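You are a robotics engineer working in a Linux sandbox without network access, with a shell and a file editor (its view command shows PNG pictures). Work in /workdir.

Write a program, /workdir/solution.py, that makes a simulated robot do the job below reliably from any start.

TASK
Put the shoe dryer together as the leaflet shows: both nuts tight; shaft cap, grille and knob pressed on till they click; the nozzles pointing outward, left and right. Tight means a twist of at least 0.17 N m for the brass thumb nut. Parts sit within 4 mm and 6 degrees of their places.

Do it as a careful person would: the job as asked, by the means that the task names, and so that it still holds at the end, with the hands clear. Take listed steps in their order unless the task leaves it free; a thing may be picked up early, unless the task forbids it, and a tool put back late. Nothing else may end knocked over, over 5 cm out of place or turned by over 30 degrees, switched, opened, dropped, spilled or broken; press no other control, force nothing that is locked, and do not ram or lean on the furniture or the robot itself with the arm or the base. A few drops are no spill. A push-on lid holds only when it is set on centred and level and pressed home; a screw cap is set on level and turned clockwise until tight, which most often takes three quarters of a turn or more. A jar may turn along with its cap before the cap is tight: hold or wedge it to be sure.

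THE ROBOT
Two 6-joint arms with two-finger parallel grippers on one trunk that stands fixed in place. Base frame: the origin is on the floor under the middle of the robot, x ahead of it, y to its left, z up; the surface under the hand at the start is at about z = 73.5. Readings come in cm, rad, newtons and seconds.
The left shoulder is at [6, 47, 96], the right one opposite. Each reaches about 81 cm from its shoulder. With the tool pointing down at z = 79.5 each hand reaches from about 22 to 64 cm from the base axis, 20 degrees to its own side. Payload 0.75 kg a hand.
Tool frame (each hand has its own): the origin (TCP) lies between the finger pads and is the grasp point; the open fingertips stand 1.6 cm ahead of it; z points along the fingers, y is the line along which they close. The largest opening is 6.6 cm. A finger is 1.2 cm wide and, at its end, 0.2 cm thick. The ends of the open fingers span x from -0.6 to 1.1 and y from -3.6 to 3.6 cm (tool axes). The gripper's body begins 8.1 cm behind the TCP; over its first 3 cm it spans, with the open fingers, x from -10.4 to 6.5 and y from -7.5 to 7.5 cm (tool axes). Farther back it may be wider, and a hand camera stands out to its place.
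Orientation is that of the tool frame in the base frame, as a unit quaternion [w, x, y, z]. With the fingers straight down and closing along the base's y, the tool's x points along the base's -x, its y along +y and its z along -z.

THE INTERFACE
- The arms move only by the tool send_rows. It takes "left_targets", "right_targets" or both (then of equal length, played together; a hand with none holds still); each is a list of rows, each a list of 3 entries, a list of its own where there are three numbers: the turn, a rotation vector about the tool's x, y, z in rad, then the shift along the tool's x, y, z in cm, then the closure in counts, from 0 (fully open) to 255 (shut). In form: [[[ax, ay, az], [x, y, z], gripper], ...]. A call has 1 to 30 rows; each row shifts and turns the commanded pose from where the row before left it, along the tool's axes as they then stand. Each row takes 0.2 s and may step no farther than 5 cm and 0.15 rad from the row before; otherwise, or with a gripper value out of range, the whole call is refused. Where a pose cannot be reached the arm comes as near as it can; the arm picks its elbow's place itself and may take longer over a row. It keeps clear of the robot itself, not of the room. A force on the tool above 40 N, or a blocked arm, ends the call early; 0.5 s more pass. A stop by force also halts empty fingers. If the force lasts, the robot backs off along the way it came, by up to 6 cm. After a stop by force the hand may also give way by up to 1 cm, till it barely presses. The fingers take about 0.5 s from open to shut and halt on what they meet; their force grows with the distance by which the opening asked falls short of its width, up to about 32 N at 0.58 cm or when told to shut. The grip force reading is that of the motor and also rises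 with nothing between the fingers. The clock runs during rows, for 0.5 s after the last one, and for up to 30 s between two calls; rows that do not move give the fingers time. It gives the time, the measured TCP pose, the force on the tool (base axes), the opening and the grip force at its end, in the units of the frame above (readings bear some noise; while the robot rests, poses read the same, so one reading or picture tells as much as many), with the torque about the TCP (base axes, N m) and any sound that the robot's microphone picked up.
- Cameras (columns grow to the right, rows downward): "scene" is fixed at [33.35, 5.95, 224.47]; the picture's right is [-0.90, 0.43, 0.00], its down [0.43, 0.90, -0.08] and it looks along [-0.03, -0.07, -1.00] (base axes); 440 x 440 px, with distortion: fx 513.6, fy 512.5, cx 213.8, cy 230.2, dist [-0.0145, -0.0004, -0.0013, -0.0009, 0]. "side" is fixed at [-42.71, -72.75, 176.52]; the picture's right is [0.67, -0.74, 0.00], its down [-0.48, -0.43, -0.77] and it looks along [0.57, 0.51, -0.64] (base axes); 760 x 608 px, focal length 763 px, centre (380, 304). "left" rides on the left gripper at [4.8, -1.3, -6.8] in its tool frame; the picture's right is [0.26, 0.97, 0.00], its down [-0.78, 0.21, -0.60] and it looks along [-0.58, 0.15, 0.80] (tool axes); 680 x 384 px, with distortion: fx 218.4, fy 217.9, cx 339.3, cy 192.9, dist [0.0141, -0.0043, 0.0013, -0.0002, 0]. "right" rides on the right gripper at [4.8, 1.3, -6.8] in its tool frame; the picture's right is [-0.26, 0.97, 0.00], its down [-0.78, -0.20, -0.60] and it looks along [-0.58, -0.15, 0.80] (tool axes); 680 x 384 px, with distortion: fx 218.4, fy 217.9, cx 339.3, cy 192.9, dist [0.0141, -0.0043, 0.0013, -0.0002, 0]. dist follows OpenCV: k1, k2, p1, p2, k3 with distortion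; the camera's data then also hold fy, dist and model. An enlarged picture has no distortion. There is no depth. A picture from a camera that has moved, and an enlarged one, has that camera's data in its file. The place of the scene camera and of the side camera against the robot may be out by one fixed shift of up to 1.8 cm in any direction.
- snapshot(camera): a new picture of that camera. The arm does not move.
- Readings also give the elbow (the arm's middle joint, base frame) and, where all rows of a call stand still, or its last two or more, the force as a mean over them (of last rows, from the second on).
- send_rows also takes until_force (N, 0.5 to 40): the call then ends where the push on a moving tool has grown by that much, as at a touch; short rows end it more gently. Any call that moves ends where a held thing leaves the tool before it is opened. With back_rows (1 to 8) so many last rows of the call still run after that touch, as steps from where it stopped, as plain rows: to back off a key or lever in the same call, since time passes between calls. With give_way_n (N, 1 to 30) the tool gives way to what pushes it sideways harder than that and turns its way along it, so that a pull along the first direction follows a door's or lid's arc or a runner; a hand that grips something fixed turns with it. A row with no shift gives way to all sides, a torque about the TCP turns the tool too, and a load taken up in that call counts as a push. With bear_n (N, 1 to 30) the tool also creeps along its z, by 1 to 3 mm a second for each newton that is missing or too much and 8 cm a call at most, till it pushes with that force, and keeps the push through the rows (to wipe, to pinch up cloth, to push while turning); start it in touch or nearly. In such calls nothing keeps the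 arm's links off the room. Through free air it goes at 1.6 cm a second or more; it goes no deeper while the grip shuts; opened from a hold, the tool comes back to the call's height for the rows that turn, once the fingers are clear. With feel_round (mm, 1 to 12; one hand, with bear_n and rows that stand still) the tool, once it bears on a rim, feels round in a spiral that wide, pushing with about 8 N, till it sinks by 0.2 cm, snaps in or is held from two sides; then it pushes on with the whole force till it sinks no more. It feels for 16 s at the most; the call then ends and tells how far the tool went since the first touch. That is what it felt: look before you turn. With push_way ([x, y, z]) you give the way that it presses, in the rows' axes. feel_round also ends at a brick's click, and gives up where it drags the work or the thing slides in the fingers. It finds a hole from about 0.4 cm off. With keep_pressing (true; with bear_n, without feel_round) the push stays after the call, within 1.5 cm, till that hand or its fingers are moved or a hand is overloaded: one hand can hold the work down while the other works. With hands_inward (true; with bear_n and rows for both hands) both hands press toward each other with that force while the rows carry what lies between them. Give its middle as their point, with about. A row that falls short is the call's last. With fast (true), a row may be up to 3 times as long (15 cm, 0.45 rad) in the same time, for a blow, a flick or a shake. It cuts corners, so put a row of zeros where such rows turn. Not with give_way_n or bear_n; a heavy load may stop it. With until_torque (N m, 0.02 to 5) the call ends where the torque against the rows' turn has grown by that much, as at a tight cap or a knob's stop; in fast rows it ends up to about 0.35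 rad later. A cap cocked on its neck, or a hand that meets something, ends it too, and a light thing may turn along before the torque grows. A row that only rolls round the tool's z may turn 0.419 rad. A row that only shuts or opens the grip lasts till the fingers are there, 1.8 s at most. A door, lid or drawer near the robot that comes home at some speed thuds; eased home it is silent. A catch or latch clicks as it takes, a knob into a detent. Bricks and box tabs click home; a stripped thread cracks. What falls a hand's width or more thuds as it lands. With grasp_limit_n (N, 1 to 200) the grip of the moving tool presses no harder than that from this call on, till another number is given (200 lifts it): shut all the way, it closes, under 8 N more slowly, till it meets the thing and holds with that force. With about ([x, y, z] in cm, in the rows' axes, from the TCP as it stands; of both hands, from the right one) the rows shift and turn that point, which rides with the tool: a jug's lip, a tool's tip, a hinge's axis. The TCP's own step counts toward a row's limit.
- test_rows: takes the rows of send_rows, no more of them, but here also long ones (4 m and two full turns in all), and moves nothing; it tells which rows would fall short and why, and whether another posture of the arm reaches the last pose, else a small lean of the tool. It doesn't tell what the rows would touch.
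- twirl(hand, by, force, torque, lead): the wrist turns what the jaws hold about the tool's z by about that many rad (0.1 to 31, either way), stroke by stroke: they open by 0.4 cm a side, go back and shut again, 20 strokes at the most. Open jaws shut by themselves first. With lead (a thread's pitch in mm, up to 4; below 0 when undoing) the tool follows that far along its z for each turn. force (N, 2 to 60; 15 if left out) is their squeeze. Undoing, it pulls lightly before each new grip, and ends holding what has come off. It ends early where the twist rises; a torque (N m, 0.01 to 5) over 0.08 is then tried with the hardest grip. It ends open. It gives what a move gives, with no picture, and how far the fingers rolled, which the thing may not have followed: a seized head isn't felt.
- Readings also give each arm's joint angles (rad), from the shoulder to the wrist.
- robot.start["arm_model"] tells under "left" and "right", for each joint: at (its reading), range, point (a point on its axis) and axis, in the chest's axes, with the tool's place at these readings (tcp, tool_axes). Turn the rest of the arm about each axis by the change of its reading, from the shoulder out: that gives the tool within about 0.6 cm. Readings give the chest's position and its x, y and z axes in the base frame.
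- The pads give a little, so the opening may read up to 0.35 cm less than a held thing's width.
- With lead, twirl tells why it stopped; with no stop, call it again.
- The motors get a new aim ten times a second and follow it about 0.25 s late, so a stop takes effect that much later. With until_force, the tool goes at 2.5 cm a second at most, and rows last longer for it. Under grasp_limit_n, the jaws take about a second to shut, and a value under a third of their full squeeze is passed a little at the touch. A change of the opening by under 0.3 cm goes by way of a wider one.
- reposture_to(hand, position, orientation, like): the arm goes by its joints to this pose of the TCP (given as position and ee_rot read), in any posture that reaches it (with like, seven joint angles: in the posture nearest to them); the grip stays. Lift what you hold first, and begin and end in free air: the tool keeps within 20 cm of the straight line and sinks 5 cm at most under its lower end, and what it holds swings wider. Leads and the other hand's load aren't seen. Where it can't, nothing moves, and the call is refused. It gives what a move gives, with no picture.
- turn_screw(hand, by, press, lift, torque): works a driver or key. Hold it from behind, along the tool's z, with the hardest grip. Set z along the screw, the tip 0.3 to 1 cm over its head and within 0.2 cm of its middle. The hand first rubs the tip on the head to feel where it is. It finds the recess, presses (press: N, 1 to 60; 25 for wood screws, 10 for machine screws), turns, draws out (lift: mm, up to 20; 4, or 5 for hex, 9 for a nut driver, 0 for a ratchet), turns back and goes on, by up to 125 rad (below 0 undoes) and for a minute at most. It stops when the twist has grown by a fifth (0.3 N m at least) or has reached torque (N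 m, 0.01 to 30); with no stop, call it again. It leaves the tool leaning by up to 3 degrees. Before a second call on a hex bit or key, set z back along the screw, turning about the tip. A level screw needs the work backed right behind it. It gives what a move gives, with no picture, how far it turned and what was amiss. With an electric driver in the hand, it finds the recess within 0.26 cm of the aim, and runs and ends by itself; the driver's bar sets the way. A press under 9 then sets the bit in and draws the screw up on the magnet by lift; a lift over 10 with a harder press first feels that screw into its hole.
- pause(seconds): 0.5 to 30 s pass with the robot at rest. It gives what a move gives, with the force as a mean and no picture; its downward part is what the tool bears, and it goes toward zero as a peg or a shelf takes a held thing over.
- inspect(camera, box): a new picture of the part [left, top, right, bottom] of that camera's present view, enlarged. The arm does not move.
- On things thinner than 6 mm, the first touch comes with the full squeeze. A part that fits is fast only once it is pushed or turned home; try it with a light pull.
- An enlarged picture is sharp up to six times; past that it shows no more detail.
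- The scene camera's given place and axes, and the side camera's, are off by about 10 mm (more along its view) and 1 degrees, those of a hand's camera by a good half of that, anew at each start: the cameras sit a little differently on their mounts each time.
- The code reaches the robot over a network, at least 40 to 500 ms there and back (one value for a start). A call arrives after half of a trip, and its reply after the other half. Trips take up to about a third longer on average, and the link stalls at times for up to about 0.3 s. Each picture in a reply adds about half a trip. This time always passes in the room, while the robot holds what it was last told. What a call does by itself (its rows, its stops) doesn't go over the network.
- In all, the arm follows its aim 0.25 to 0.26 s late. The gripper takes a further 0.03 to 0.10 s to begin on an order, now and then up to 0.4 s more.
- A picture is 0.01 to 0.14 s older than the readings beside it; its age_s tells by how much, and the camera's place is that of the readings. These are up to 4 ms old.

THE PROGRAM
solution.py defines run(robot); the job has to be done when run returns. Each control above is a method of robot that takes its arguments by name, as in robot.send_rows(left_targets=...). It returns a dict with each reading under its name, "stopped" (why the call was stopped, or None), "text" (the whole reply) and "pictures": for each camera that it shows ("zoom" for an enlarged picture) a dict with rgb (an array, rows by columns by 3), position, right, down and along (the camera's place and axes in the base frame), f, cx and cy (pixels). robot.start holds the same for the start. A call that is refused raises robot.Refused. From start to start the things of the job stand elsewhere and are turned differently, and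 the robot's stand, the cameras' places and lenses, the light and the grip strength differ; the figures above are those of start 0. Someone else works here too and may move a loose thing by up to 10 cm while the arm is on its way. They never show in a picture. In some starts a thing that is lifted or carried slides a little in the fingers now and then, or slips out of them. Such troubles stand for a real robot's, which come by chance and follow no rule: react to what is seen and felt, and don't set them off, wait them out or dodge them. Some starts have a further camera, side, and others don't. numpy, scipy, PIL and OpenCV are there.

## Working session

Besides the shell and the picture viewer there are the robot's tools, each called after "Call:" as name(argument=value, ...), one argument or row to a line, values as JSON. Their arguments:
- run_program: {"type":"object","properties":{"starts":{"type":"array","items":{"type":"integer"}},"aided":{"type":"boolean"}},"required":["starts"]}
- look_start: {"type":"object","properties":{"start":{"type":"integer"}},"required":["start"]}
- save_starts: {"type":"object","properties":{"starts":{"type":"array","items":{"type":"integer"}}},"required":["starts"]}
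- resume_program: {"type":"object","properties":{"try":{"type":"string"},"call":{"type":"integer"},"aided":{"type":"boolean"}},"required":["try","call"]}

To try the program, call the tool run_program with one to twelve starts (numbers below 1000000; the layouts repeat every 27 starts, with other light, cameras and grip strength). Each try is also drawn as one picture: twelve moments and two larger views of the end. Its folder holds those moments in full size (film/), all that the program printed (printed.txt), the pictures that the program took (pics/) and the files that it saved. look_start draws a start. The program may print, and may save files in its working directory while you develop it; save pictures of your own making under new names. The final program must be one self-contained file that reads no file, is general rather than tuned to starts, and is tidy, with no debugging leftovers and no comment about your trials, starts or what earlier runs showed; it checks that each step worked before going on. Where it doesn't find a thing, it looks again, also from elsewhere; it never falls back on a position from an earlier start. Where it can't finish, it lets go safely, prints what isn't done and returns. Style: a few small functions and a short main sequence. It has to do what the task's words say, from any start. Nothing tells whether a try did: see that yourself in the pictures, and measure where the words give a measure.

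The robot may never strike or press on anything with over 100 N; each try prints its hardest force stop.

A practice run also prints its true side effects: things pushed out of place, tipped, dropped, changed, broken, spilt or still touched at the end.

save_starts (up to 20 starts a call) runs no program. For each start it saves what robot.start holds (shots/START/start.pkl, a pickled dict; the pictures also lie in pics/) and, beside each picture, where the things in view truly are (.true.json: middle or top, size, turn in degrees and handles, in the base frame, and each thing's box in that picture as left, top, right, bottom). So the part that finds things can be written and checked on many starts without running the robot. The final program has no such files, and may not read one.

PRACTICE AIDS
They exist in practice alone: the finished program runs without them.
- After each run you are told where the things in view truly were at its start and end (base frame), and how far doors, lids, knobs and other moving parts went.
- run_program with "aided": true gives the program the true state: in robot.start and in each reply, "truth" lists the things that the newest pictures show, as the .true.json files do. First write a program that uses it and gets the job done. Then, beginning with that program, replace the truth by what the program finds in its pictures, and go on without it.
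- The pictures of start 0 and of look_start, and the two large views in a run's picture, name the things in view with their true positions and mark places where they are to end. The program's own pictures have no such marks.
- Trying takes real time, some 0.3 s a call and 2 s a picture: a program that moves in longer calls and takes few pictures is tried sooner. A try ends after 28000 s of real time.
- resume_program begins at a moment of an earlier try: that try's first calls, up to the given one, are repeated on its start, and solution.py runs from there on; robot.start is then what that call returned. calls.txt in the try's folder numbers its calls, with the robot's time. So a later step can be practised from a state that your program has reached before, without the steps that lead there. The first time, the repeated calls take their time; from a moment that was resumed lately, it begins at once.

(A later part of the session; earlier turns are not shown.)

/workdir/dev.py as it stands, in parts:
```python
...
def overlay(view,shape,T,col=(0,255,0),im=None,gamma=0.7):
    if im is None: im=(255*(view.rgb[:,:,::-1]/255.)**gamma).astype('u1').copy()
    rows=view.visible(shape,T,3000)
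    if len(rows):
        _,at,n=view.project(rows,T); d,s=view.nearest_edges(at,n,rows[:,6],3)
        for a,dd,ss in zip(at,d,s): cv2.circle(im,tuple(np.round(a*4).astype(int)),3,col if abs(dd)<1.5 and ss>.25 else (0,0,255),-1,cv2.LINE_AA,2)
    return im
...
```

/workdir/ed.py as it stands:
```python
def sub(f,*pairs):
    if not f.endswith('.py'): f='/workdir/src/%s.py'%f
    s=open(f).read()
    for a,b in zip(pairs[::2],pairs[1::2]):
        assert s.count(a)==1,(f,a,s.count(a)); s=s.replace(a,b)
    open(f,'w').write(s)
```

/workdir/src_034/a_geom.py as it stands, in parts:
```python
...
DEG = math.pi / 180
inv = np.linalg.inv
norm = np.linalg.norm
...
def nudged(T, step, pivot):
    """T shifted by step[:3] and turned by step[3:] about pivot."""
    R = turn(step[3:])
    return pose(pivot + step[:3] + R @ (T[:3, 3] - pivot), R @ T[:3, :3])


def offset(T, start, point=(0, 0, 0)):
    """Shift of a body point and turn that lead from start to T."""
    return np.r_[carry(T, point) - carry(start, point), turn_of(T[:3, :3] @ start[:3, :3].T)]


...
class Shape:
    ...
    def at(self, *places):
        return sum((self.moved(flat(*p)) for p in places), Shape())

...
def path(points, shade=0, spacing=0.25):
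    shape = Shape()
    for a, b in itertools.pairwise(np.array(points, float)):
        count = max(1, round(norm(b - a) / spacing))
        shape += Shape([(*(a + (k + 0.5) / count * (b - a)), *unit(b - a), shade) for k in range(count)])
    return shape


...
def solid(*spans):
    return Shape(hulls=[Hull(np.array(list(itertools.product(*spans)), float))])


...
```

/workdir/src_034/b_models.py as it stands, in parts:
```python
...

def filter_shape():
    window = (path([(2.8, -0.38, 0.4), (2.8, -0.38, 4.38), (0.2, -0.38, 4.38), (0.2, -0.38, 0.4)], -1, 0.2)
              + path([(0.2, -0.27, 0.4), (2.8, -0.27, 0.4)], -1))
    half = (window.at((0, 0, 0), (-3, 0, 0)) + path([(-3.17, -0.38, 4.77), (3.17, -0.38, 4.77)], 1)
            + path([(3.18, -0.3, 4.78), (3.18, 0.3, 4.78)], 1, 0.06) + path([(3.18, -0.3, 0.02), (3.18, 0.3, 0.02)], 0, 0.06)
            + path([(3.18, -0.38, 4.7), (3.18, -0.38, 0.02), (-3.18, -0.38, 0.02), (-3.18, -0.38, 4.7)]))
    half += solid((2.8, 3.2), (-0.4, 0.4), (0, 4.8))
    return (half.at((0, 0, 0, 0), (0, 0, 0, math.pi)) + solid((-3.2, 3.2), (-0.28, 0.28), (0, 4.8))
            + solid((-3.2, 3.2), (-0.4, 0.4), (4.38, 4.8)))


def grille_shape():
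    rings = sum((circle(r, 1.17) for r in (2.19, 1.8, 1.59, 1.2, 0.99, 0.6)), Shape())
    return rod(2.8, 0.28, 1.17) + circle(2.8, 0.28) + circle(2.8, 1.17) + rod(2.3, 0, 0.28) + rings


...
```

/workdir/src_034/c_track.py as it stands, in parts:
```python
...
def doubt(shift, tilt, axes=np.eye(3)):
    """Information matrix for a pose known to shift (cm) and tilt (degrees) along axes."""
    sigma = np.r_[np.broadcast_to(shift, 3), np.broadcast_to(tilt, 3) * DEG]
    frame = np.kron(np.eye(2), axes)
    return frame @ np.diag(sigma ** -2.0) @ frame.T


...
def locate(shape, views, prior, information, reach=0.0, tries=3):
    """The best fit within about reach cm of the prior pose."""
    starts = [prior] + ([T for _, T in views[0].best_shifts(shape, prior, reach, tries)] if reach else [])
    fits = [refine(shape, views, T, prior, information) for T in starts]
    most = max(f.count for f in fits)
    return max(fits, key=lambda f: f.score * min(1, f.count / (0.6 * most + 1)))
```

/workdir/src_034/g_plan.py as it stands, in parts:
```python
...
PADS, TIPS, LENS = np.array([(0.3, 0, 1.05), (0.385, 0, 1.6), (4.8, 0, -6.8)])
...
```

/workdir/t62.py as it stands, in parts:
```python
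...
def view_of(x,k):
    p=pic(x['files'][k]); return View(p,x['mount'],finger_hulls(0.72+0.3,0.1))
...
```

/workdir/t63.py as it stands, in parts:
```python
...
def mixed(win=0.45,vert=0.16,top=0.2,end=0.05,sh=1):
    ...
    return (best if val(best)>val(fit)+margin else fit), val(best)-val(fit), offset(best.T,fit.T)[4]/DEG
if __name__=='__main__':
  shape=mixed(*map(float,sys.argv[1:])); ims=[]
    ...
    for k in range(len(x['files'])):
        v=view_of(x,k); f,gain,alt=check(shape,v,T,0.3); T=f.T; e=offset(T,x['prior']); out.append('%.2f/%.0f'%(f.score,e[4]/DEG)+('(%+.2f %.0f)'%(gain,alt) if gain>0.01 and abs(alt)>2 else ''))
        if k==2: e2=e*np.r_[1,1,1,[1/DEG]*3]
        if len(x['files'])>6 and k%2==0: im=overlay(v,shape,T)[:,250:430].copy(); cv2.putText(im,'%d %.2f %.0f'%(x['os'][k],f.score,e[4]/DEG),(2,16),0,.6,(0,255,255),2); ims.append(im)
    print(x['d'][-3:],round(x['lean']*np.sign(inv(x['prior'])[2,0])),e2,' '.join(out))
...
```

View /workdir/v/a.png

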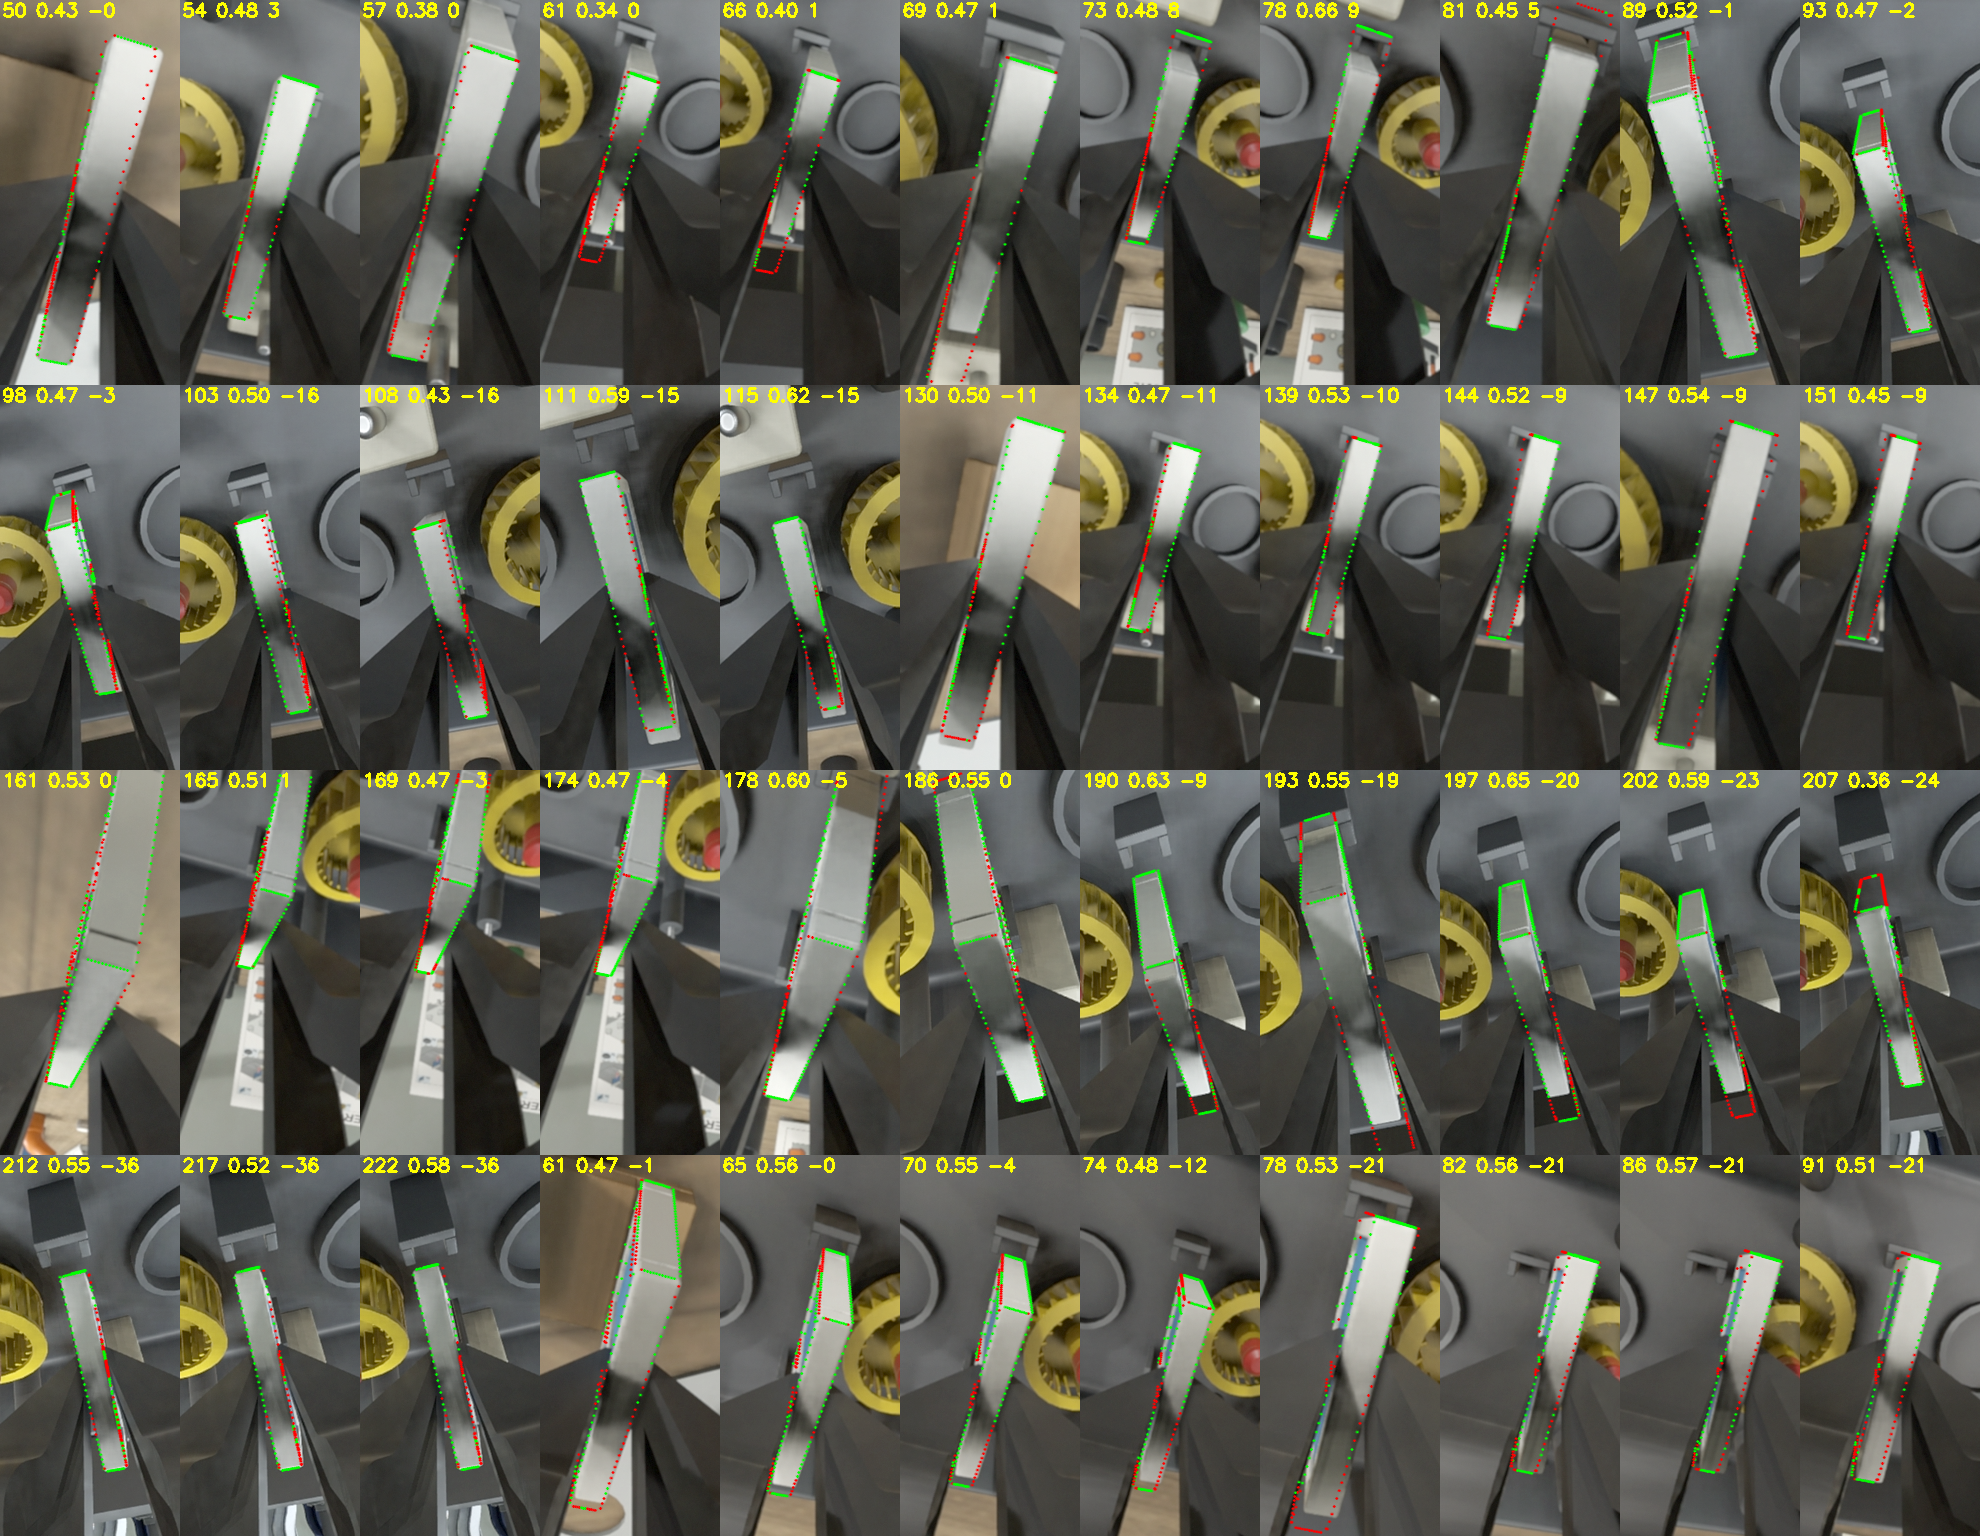

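```bash
cd /workdir && rm -f v/a.png && cat > t64.py <<'EOF'
from t63 import *
def check(shape,view,before,reach,margin=0.06):
    fit = locate(shape, [view], before, doubt((0.4, 0.15, 0.3), (2, 3, 3)), reach)
    turned = [nudged(before, np.r_[0, 0, 0, 0, a * DEG,0], np.array([0,0,1.])) for a in (0, -6, 6, -12, 12, -20, 20, -30, 30)]
    slid = [locate(shape, [view], T, doubt((1, 0.2, 1), 5), 1.5, 1) for T in turned]
    val=lambda f: f.score*min(1, f.count / (0.8 * fit.count + 1))*(f.count/fit.count)**P('more',0.3)-P('pen',0.15)*norm(offset(f.T,before)[3:])
    best=max(slid,key=val)
    return (best if val(best)>val(fit)+margin else fit), val(best)-val(fit), offset(best.T,fit.T)[4]/DEG
if __name__=='__main__':
  shape=mixed(*map(float,sys.argv[1:])); ims=[]
  for i,x in enumerate(data):
    T=x['prior']; out=[]
    for k in range(len(x['files'])):
        v=view_of(x,k); f,gain,alt=check(shape,v,T,0.3); T=f.T; e=offset(T,x['prior']); out.append('%.2f/%.0f'%(f.score,e[4]/DEG)+('(%+.2f %.0f)'%(gain,alt) if gain>0.03 and abs(alt)>2 else ''))
        if k==2: e2=e*np.r_[1,1,1,[1/DEG]*3]
        if len(x['files'])>6 and k%2==0: im=overlay(v,shape,T)[:,250:430].copy(); cv2.putText(im,'%d %.2f %.0f'%(x['os'][k],f.score,e[4]/DEG),(2,16),0,.6,(0,255,255),2); ims.append(im)
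    print(x['d'][-3:],round(x['lean']*np.sign(inv(x['prior'])[2,0])),e2,' '.join(out))
  while len(ims)%11: ims.append(ims[0]*0)
  cv2.imwrite('v/a.png',cv2.resize(np.vstack([np.hstack(ims[i:i+11]) for i in range(0,len(ims),11)])[:1536],None,fx=.75,fy=.75,interpolation=cv2.INTER_AREA))
EOF
time python t64.py .45 .16 .2 .028
```

```text
103 -37 [ 0.02 -0.03  0.21 -0.49 -0.12 -0.42] 0.58/0 0.53/-0 0.56/-0 0.57/-0 0.49/-0
103 -30 [ 0.27 -0.02  0.66 -0.35 -0.39 -0.65] 0.56/1 0.57/0 0.51/-0 0.58/0 0.50/1
163 30 [ 0.13  0.14 -0.06 -1.78  1.58 -1.1 ] 0.54/1 0.57/1 0.49/2 0.50/0 0.48/0
163 0 [ 0.06  0.07 -0.06 -0.96 -0.61  0.04] 0.65/-1 0.56/-1 0.63/-1 0.59/-1 0.45/-2
163 30 [ 0.16  0.13  0.05 -1.62  1.15 -1.17] 0.55/-0 0.52/1 0.52/1 0.50/0 0.45/1
165 0 [ 0.02  0.01 -0.11 -0.19  0.01 -0.33] 0.45/-0 0.57/-0 0.61/0 0.54/-0 0.53/1
165 -30 [-0.62  0.03  0.64 -0.38 -3.87 -0.08] 0.59/-3 0.56/-4 0.59/-4 0.57/-3 0.51/-3
165 0 [ 0.08 -0.02 -0.03  0.22  0.06 -0.37] 0.47/-0 0.59/0 0.59/0 0.52/-0 0.48/1
166 30 [-0.16  0.12  0.37 -1.59  0.58 -0.3 ] 0.44/-0 0.60/-0 0.58/1 0.56/1 0.50/3
166 22 [ 0.04  0.02  0.02 -0.17  0.63 -0.25] 0.43/-0 0.49/1(+0.04 -32) 0.45/1 0.46/1 0.51/14(+0.09 11)
170 -30 [-0.06 -0.02 -0.04 -0.16 -0.73  0.55] 0.59/0 0.63/0 0.55/-1 0.62/1 0.43/1
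170 0 [ 0.07 -0.01  0.02 -0.37  0.13 -0.18] 0.58/-0 0.57/0 0.58/0 0.59/-0 0.52/-1
171 -8 [-0.26 -0.03  0.3  -0.27 -0.03  0.63] 0.49/-1 0.57/-1 0.52/-0 0.52/1 0.40/-3(+0.04 8)
171 0 [-0.26 -0.1  -0.04  0.07 -0.87  1.32] 0.55/-1 0.57/-1 0.57/-1 0.56/-4 0.68/-9(+0.16 -6)
173 -37 [-0.11  0.03  0.36 -0.75 -0.57  0.31] 0.54/0 0.52/-1 0.52/-1 0.52/0 0.46/0
173 0 [-0.19  0.01  0.18  0.2  -3.47 -0.21] 0.59/-3 0.58/-3 0.58/-3 0.56/-4 0.48/-3(+0.03 2)
173 -37 [-0.18  0.01  0.36 -0.37 -0.88  0.36] 0.56/-0 0.52/-1 0.52/-1 0.50/-0 0.45/-0
181 0 [-0.13 -0.01  0.03 -0.23 -0.32  0.21] 0.42/-0 0.59/-0 0.57/-0 0.50/-2 0.53/-1
181 0 [-0.1   0.   -0.11 -0.38 -0.54  0.  ] 0.37/-0 0.61/-1 0.61/-1 0.63/-1 0.54/-1
182 8 [ 0.27 -0.02 -0.75 -1.04  2.99 -0.31] 0.54/3 0.54/3 0.53/3 0.63/3 0.50/12(+0.11 7) 0.47/12 0.51/12 0.45/11 0.50/11 0.57/10 0.58/5(+0.09 -4) 0.51/9(+0.10 3) 0.53/9 0.52/9 0.60/8 0.46/6 0.61/6
182 0 [-0.39  0.04  0.32 -0.01 -2.41 -0.55] 0.55/-1 0.55/-2 0.50/-2 0.55/-3 0.50/-3 0.56/-0(+0.14 5) 0.46/-0 0.51/-5(+0.14 -5) 0.50/-8(+0.15 -2) 0.54/-9 0.57/-10 0.59/-6 0.56/-6 0.52/-7
182 -8 [ -0.71   0.13  -0.5   -2.14 -10.87  -0.11] 0.57/-11(+0.11 -10) 0.54/-11 0.51/-11 0.50/-10 0.57/-10 0.55/-9 0.57/-9 0.50/-9 0.56/-9 0.56/-9 0.50/-9(+0.05 -8) 0.55/-10(+0.04 2)
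182 -37 [ 0.34 -0.07 -0.28 -0.58  1.28 -0.24] 0.54/0 0.51/1 0.54/1 0.56/0 0.52/0 0.61/0 0.55/-1(+0.04 -2) 0.57/-2 0.60/-4 0.54/-4
182 -24 [-0.24  0.01  0.37  0.53 -1.69  0.34] 0.55/0(+0.04 -3) 0.55/-2 0.54/-2 0.49/-4 0.47/-5 0.50/-5 0.50/-5 0.61/-3 0.57/-3 0.54/8(+0.14 14) 0.50/5 0.54/4(+0.04 4) 0.55/5(+0.05 3) 0.60/8 0.66/9 0.59/8 0.57/8
186 -37 [-0.14 -0.06  0.21  1.06  0.29 -0.63] 0.54/1 0.52/1 0.44/0 0.54/1 0.29/1
186 0 [-0.05  0.02 -0.07 -0.49 -0.18 -0.33] 0.52/-0 0.47/-0 0.50/-0 0.47/-1 0.45/-0
188 -37 [ 0.14  0.    0.2  -1.15 -0.19 -0.3 ] 0.55/-0 0.65/-0 0.65/-0 0.59/-13(+0.20 -13) 0.62/-13 0.72/-14
188 -44 [-0.07 -0.02  0.21 -0.88 -0.51 -0.42] 0.53/-1 0.60/-0 0.58/-1 0.60/-1 0.47/-0
188 -14 [ 0.28 -0.04  0.08  0.08  0.15  0.06] 0.51/1 0.66/0 0.65/0 0.72/0 0.57/-0
t99 -8 [-0.19 -0.06  0.25  0.09  0.59  1.09] 0.51/-0 0.51/1 0.52/1 0.49/-3 0.48/-4 0.45/-12(+0.08 -7) 0.46/-12 0.49/-12 0.34/-13(+0.04 -5) 0.59/-21(+0.17 -11) 0.65/-21 0.64/-21 0.61/-21 0.53/-21 0.53/-21 0.51/-21 0.55/-21
t99 0 [-0.12 -0.01  0.05  0.15 -0.74  0.03] 0.51/-1 0.53/-1 0.53/-1 0.55/-1 0.46/-2
real	0m40.270s
user	0m40.098s
sys	0m0.226s
```

View /workdir/v/a.png

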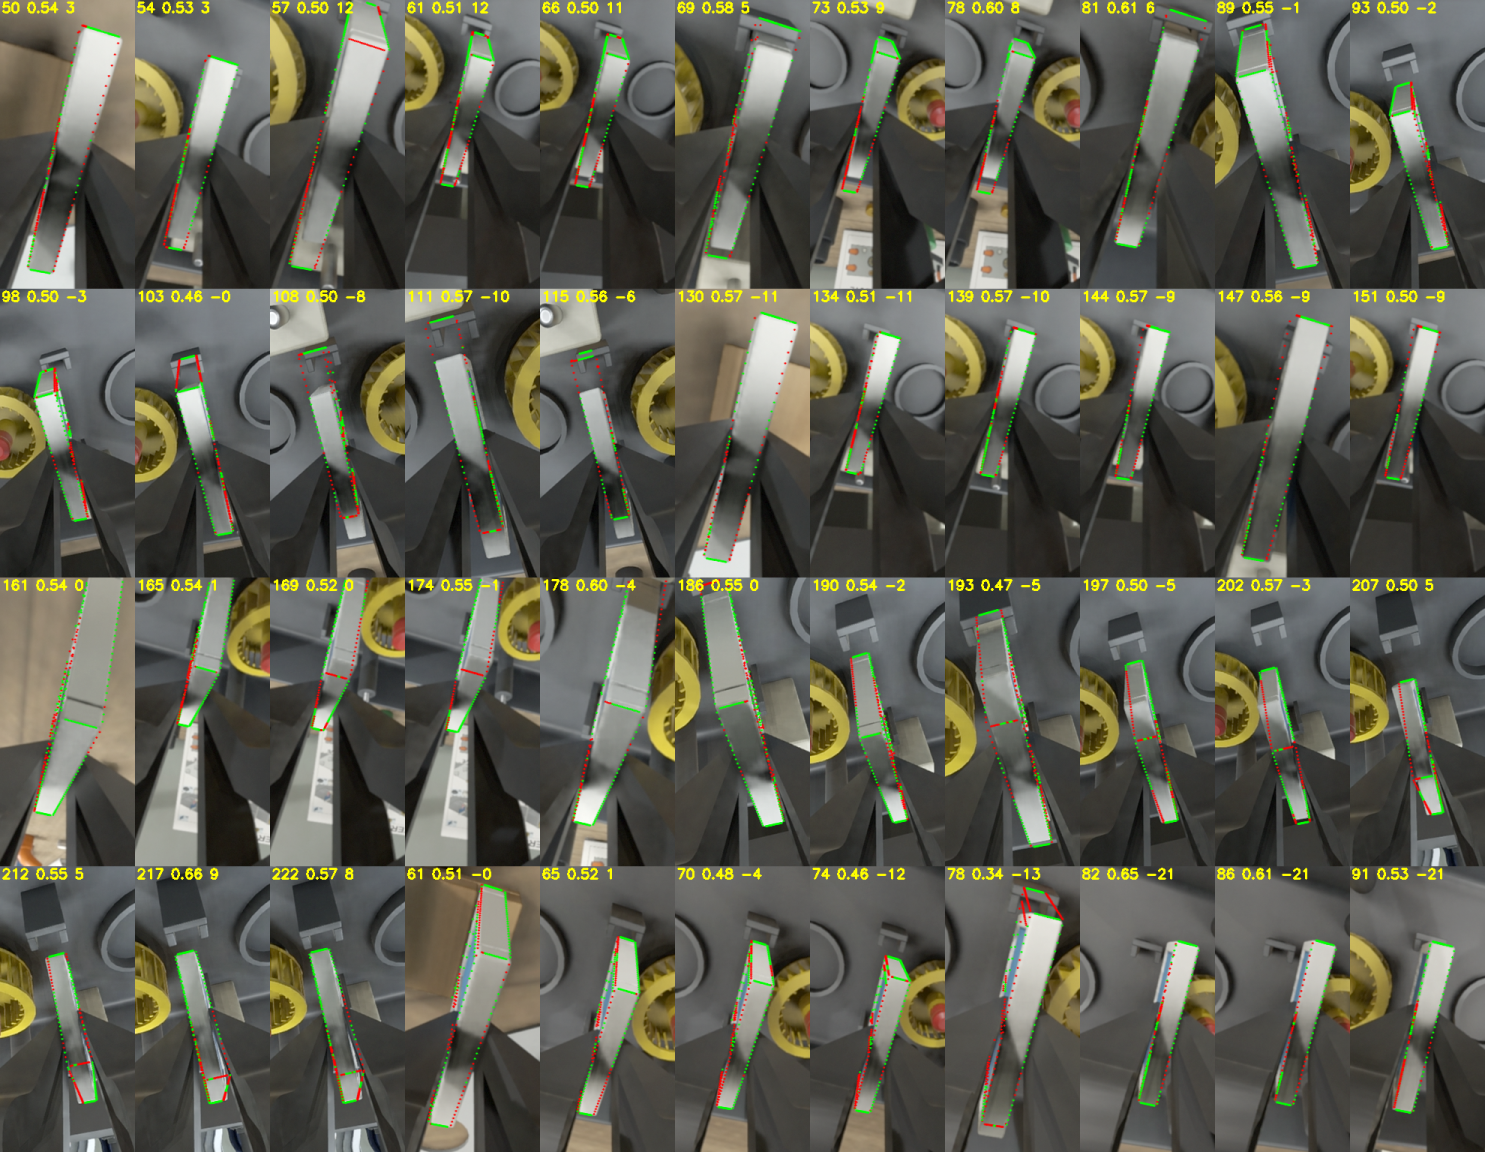

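```bash
cd /workdir && python - <<'EOF'
from ed import sub
s=open('src/b_models.py').read()
a=s.index('def filter_shape'); b=s.index('def grille_shape')
s=s[:a]+'''def filter_shape():
    window = (path([(2.8, -0.38, 0.4), (2.8, -0.38, 4.38)], -1) + path([(0.2, -0.38, 4.38), (0.2, -0.38, 0.4)], -1)
              + path([(2.8, -0.38, 4.38), (0.2, -0.38, 4.38)], -1, 0.45) + path([(0.2, -0.27, 0.4), (2.8, -0.27, 0.4)], -1, 0.45))
    face = path([(-3.17, -0.38, 4.77), (3.17, -0.38, 4.77)], 1, 0.2) + path([(3.18, -0.38, 0.02), (-3.18, -0.38, 0.02)], 0, 0.45)
    end = (path([(3.18, -0.3, 4.78), (3.18, 0.3, 4.78)], 0, 0.04) + path([(3.18, -0.3, 0.02), (3.18, 0.3, 0.02)], 1, 0.03)
           + path([(3.18, -0.38, 4.7), (3.18, -0.38, 0.02)], 1, 0.16) + path([(3.18, 0.38, 0.02), (3.18, 0.38, 4.7)], 1, 0.16))
    half = window.at((0, 0, 0), (-3, 0, 0)) + face + end + solid((2.8, 3.2), (-0.4, 0.4), (0, 4.8))
    return (half.at((0, 0, 0, 0), (0, 0, 0, math.pi)) + solid((-3.2, 3.2), (-0.28, 0.28), (0, 4.8))
            + solid((-3.2, 3.2), (-0.4, 0.4), (4.38, 4.8)))


'''+s[b:]
open('v/newfilter.py','w').write(s[a:s.index('def grille_shape')])
EOF
rm -f v/a.png; cat > t64.py <<'EOF'
from t63 import *
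exec(open('v/newfilter.py').read())
def check(shape,view,before,reach,margin=0.06):
    fit = locate(shape, [view], before, doubt((0.4, 0.15, 0.3), (2, 3, 3)), reach); gain=alt=0
    for least,shift in ((1,.35),(0.4,1)):
      if fit.score<least:
        turned = [nudged(before, np.r_[0, 0, 0, 0, a * DEG,0], PADS) for a in (0,-5,5,-10,10,-16,16,-23,23,-30,30)]
        slid = [locate(shape, [view], T, doubt((shift, 0.15, shift), 5), 1.5*(shift==1), 1) for T in turned]
        val=lambda f: f.score*min(1, f.count / (0.8 * fit.count + 1))-P('pen',0.2)*norm(offset(f.T,before)[3:])
        best=max(slid,key=val); gain,alt=val(best)-val(fit), offset(best.T,fit.T)[4]/DEG
        fit=best if gain>margin else fit
    return fit,gain,alt
if __name__=='__main__':
  shape=filter_shape(); ims=[]
  for i,x in enumerate(data):
    T=x['prior']; out=[]
    for k in range(len(x['files'])):
        v=view_of(x,k); f,gain,alt=check(shape,v,T,0.3); T=f.T; e=offset(T,x['prior']); out.append('%.2f/%.0f'%(f.score,e[4]/DEG)+('(%+.2f %.0f)'%(gain,alt) if gain>0.03 and abs(alt)>2 else ''))
        if k==2: e2=e*np.r_[1,1,1,[1/DEG]*3]
        if len(x['files'])>6 and k%2==0: im=overlay(v,shape,T)[:,250:430].copy(); cv2.putText(im,'%d %.2f %.0f'%(x['os'][k],f.score,e[4]/DEG),(2,16),0,.6,(0,255,255),2); ims.append(im)
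    print(x['d'][-3:],round(x['lean']*np.sign(inv(x['prior'])[2,0])),e2,' '.join(out))
  while len(ims)%11: ims.append(ims[0]*0)
  cv2.imwrite('v/a.png',cv2.resize(np.vstack([np.hstack(ims[i:i+11]) for i in range(0,len(ims),11)])[:1536],None,fx=.75,fy=.75,interpolation=cv2.INTER_AREA))
EOF
python t64.py
```

```text
103 -37 [ 0.02 -0.03  0.21 -0.52 -0.13 -0.44] 0.55/0 0.51/-0 0.54/-0 0.54/0 0.47/0
103 -30 [ 0.27 -0.02  0.66 -0.32 -0.38 -0.64] 0.54/1 0.55/0 0.50/-0 0.56/0 0.47/1
163 30 [-0.1   0.11 -0.47 -1.15  1.05 -1.69] 0.55/-1 0.55/0 0.52/1 0.51/-0 0.47/-0
163 0 [ 0.06  0.07 -0.07 -0.97 -0.6   0.07] 0.62/-1 0.54/-1 0.60/-1 0.57/-1 0.43/-2
163 30 [ 0.14  0.12  0.04 -1.49  0.83 -1.12] 0.52/-1 0.52/0 0.51/1 0.50/-0 0.44/1
165 0 [ 0.02  0.01 -0.11 -0.21  0.02 -0.34] 0.42/-0 0.55/-0 0.58/0 0.53/-0 0.52/1
165 -30 [-0.62  0.03  0.64 -0.38 -3.89 -0.12] 0.56/-3 0.55/-5 0.57/-4 0.56/-3 0.48/-3
165 0 [ 0.08 -0.02 -0.03  0.2   0.06 -0.38] 0.44/-0 0.57/0 0.57/0 0.53/-0 0.48/0
166 30 [-0.15  0.12  0.38 -1.55  0.8  -0.32] 0.40/-0 0.56/-0 0.54/1 0.53/1 0.48/1
166 22 [ 1.15  0.1  -0.28 -2.46 14.57 -1.87] 0.54/8(+0.09 8) 0.55/15(+0.09 7) 0.53/15 0.52/14 0.46/14
170 -30 [-0.09  0.01 -0.16 -0.95 -1.5   1.75] 0.58/0 0.61/-0 0.54/-1 0.61/1 0.41/1
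170 0 [ 0.07 -0.    0.02 -0.41  0.12 -0.26] 0.57/-0 0.55/0 0.57/0 0.58/-0 0.50/-0
171 -8 [-0.25 -0.02  0.3  -0.26 -0.04  0.66] 0.48/-1 0.54/-0 0.50/-0 0.49/0 0.42/-1
171 0 [-0.26 -0.1  -0.05  0.06 -0.87  1.4 ] 0.50/-1 0.54/-1 0.54/-1 0.49/-2 0.50/-1
173 -37 [-0.11  0.03  0.36 -0.72 -0.58  0.41] 0.53/0 0.48/-1 0.49/-1 0.51/0 0.45/0
173 0 [-0.19  0.01  0.18  0.29 -3.47 -0.22] 0.56/-3 0.55/-3 0.55/-3 0.53/-4 0.46/-3(+0.05 -7)
173 -37 [-0.18  0.01  0.35 -0.32 -0.9   0.46] 0.56/-0 0.49/-1 0.50/-1 0.51/-0 0.44/-0
181 0 [-0.12 -0.02 -0.04 -0.35 -0.39  0.23] 0.43/-0 0.57/-0 0.55/-0 0.48/-2 0.49/-2
181 0 [-0.09 -0.01 -0.17 -0.5  -0.6   0.05] 0.37/-0 0.60/-1 0.59/-1 0.61/-1 0.51/-2
182 8 [ 0.23  0.15 -0.19 -2.03  2.98 -0.06] 0.48/3 0.53/3 0.50/3 0.49/2 0.39/0(+0.04 12) 0.40/0 0.38/0(+0.05 11) 0.46/1 0.40/1 0.48/1 0.52/1 0.52/9(+0.15 8) 0.51/9 0.52/9 0.57/8 0.45/6 0.51/7
182 0 [-0.38  0.03  0.31  0.06 -2.38 -0.7 ] 0.52/-1 0.50/-2 0.47/-2 0.52/-3 0.48/-3 0.54/-16(+0.11 -11) 0.50/-16 0.45/-16(+0.05 4) 0.45/-16 0.49/-16 0.62/-15 0.60/-15 0.63/-15 0.61/-15
182 -8 [ -0.71   0.13  -0.5   -2.07 -10.88  -0.01] 0.49/-11(+0.11 -11) 0.51/-11 0.48/-11 0.48/-10 0.51/-10(+0.03 3) 0.57/-9 0.49/-9 0.52/-9 0.54/-9 0.51/-9 0.44/-9(+0.03 -9) 0.48/-7
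182 -37 [ 0.4  -0.08 -0.37 -0.68  1.56 -0.35] 0.53/0 0.49/1 0.52/2 0.58/-1 0.58/-2 0.63/-1 0.59/-3 0.60/-3 0.59/-4 0.52/-4
182 -24 [-0.22  0.04 -0.51  2.2  -4.98 -0.39] 0.57/-3 0.51/-4 0.59/-5 0.54/-5(+0.04 -8) 0.40/-8(+0.06 3) 0.49/-10 0.64/-20(+0.11 -9) 0.58/-18 0.58/-23 0.36/-23(+0.06 4) 0.47/-22 0.58/-36(+0.15 -15) 0.55/-36 0.56/-36 0.54/-36 0.58/-36 0.57/-36
186 -37 [-0.18 -0.07  0.1   0.73 -0.66 -0.12] 0.53/1 0.48/1 0.42/-1(+0.04 2) 0.52/1 0.28/0
186 0 [-0.05  0.02 -0.07 -0.5  -0.17 -0.38] 0.50/-0 0.43/-0 0.46/-0 0.50/-1 0.45/-0
188 -37 [ 0.16  0.    0.17 -1.19 -0.06 -0.36] 0.54/0 0.63/0 0.64/-0 0.54/-12(+0.12 -11) 0.61/-13 0.70/-14
188 -44 [-0.04 -0.02  0.16 -0.98 -0.4  -0.36] 0.52/-0 0.59/-0 0.57/-0 0.59/-0 0.47/-0
188 -14 [ 0.28 -0.04  0.07  0.08  0.15  0.05] 0.53/0 0.65/0 0.64/0 0.70/0 0.51/-0(+0.06 2)
t99 -8 [-0.19 -0.06  0.25  0.15  0.57  1.09] 0.49/-0 0.49/1 0.49/1 0.48/-3 0.49/-4 0.44/-12(+0.07 -4) 0.49/-12 0.49/-12 0.55/-21(+0.16 -8) 0.58/-21 0.57/-21 0.58/-21 0.58/-21 0.50/-21 0.52/-21 0.58/-20 0.61/-20
t99 0 [-0.12 -0.01  0.05  0.14 -0.74  0.02] 0.49/-1 0.50/-1 0.50/-1 0.51/-1 0.42/-2
```

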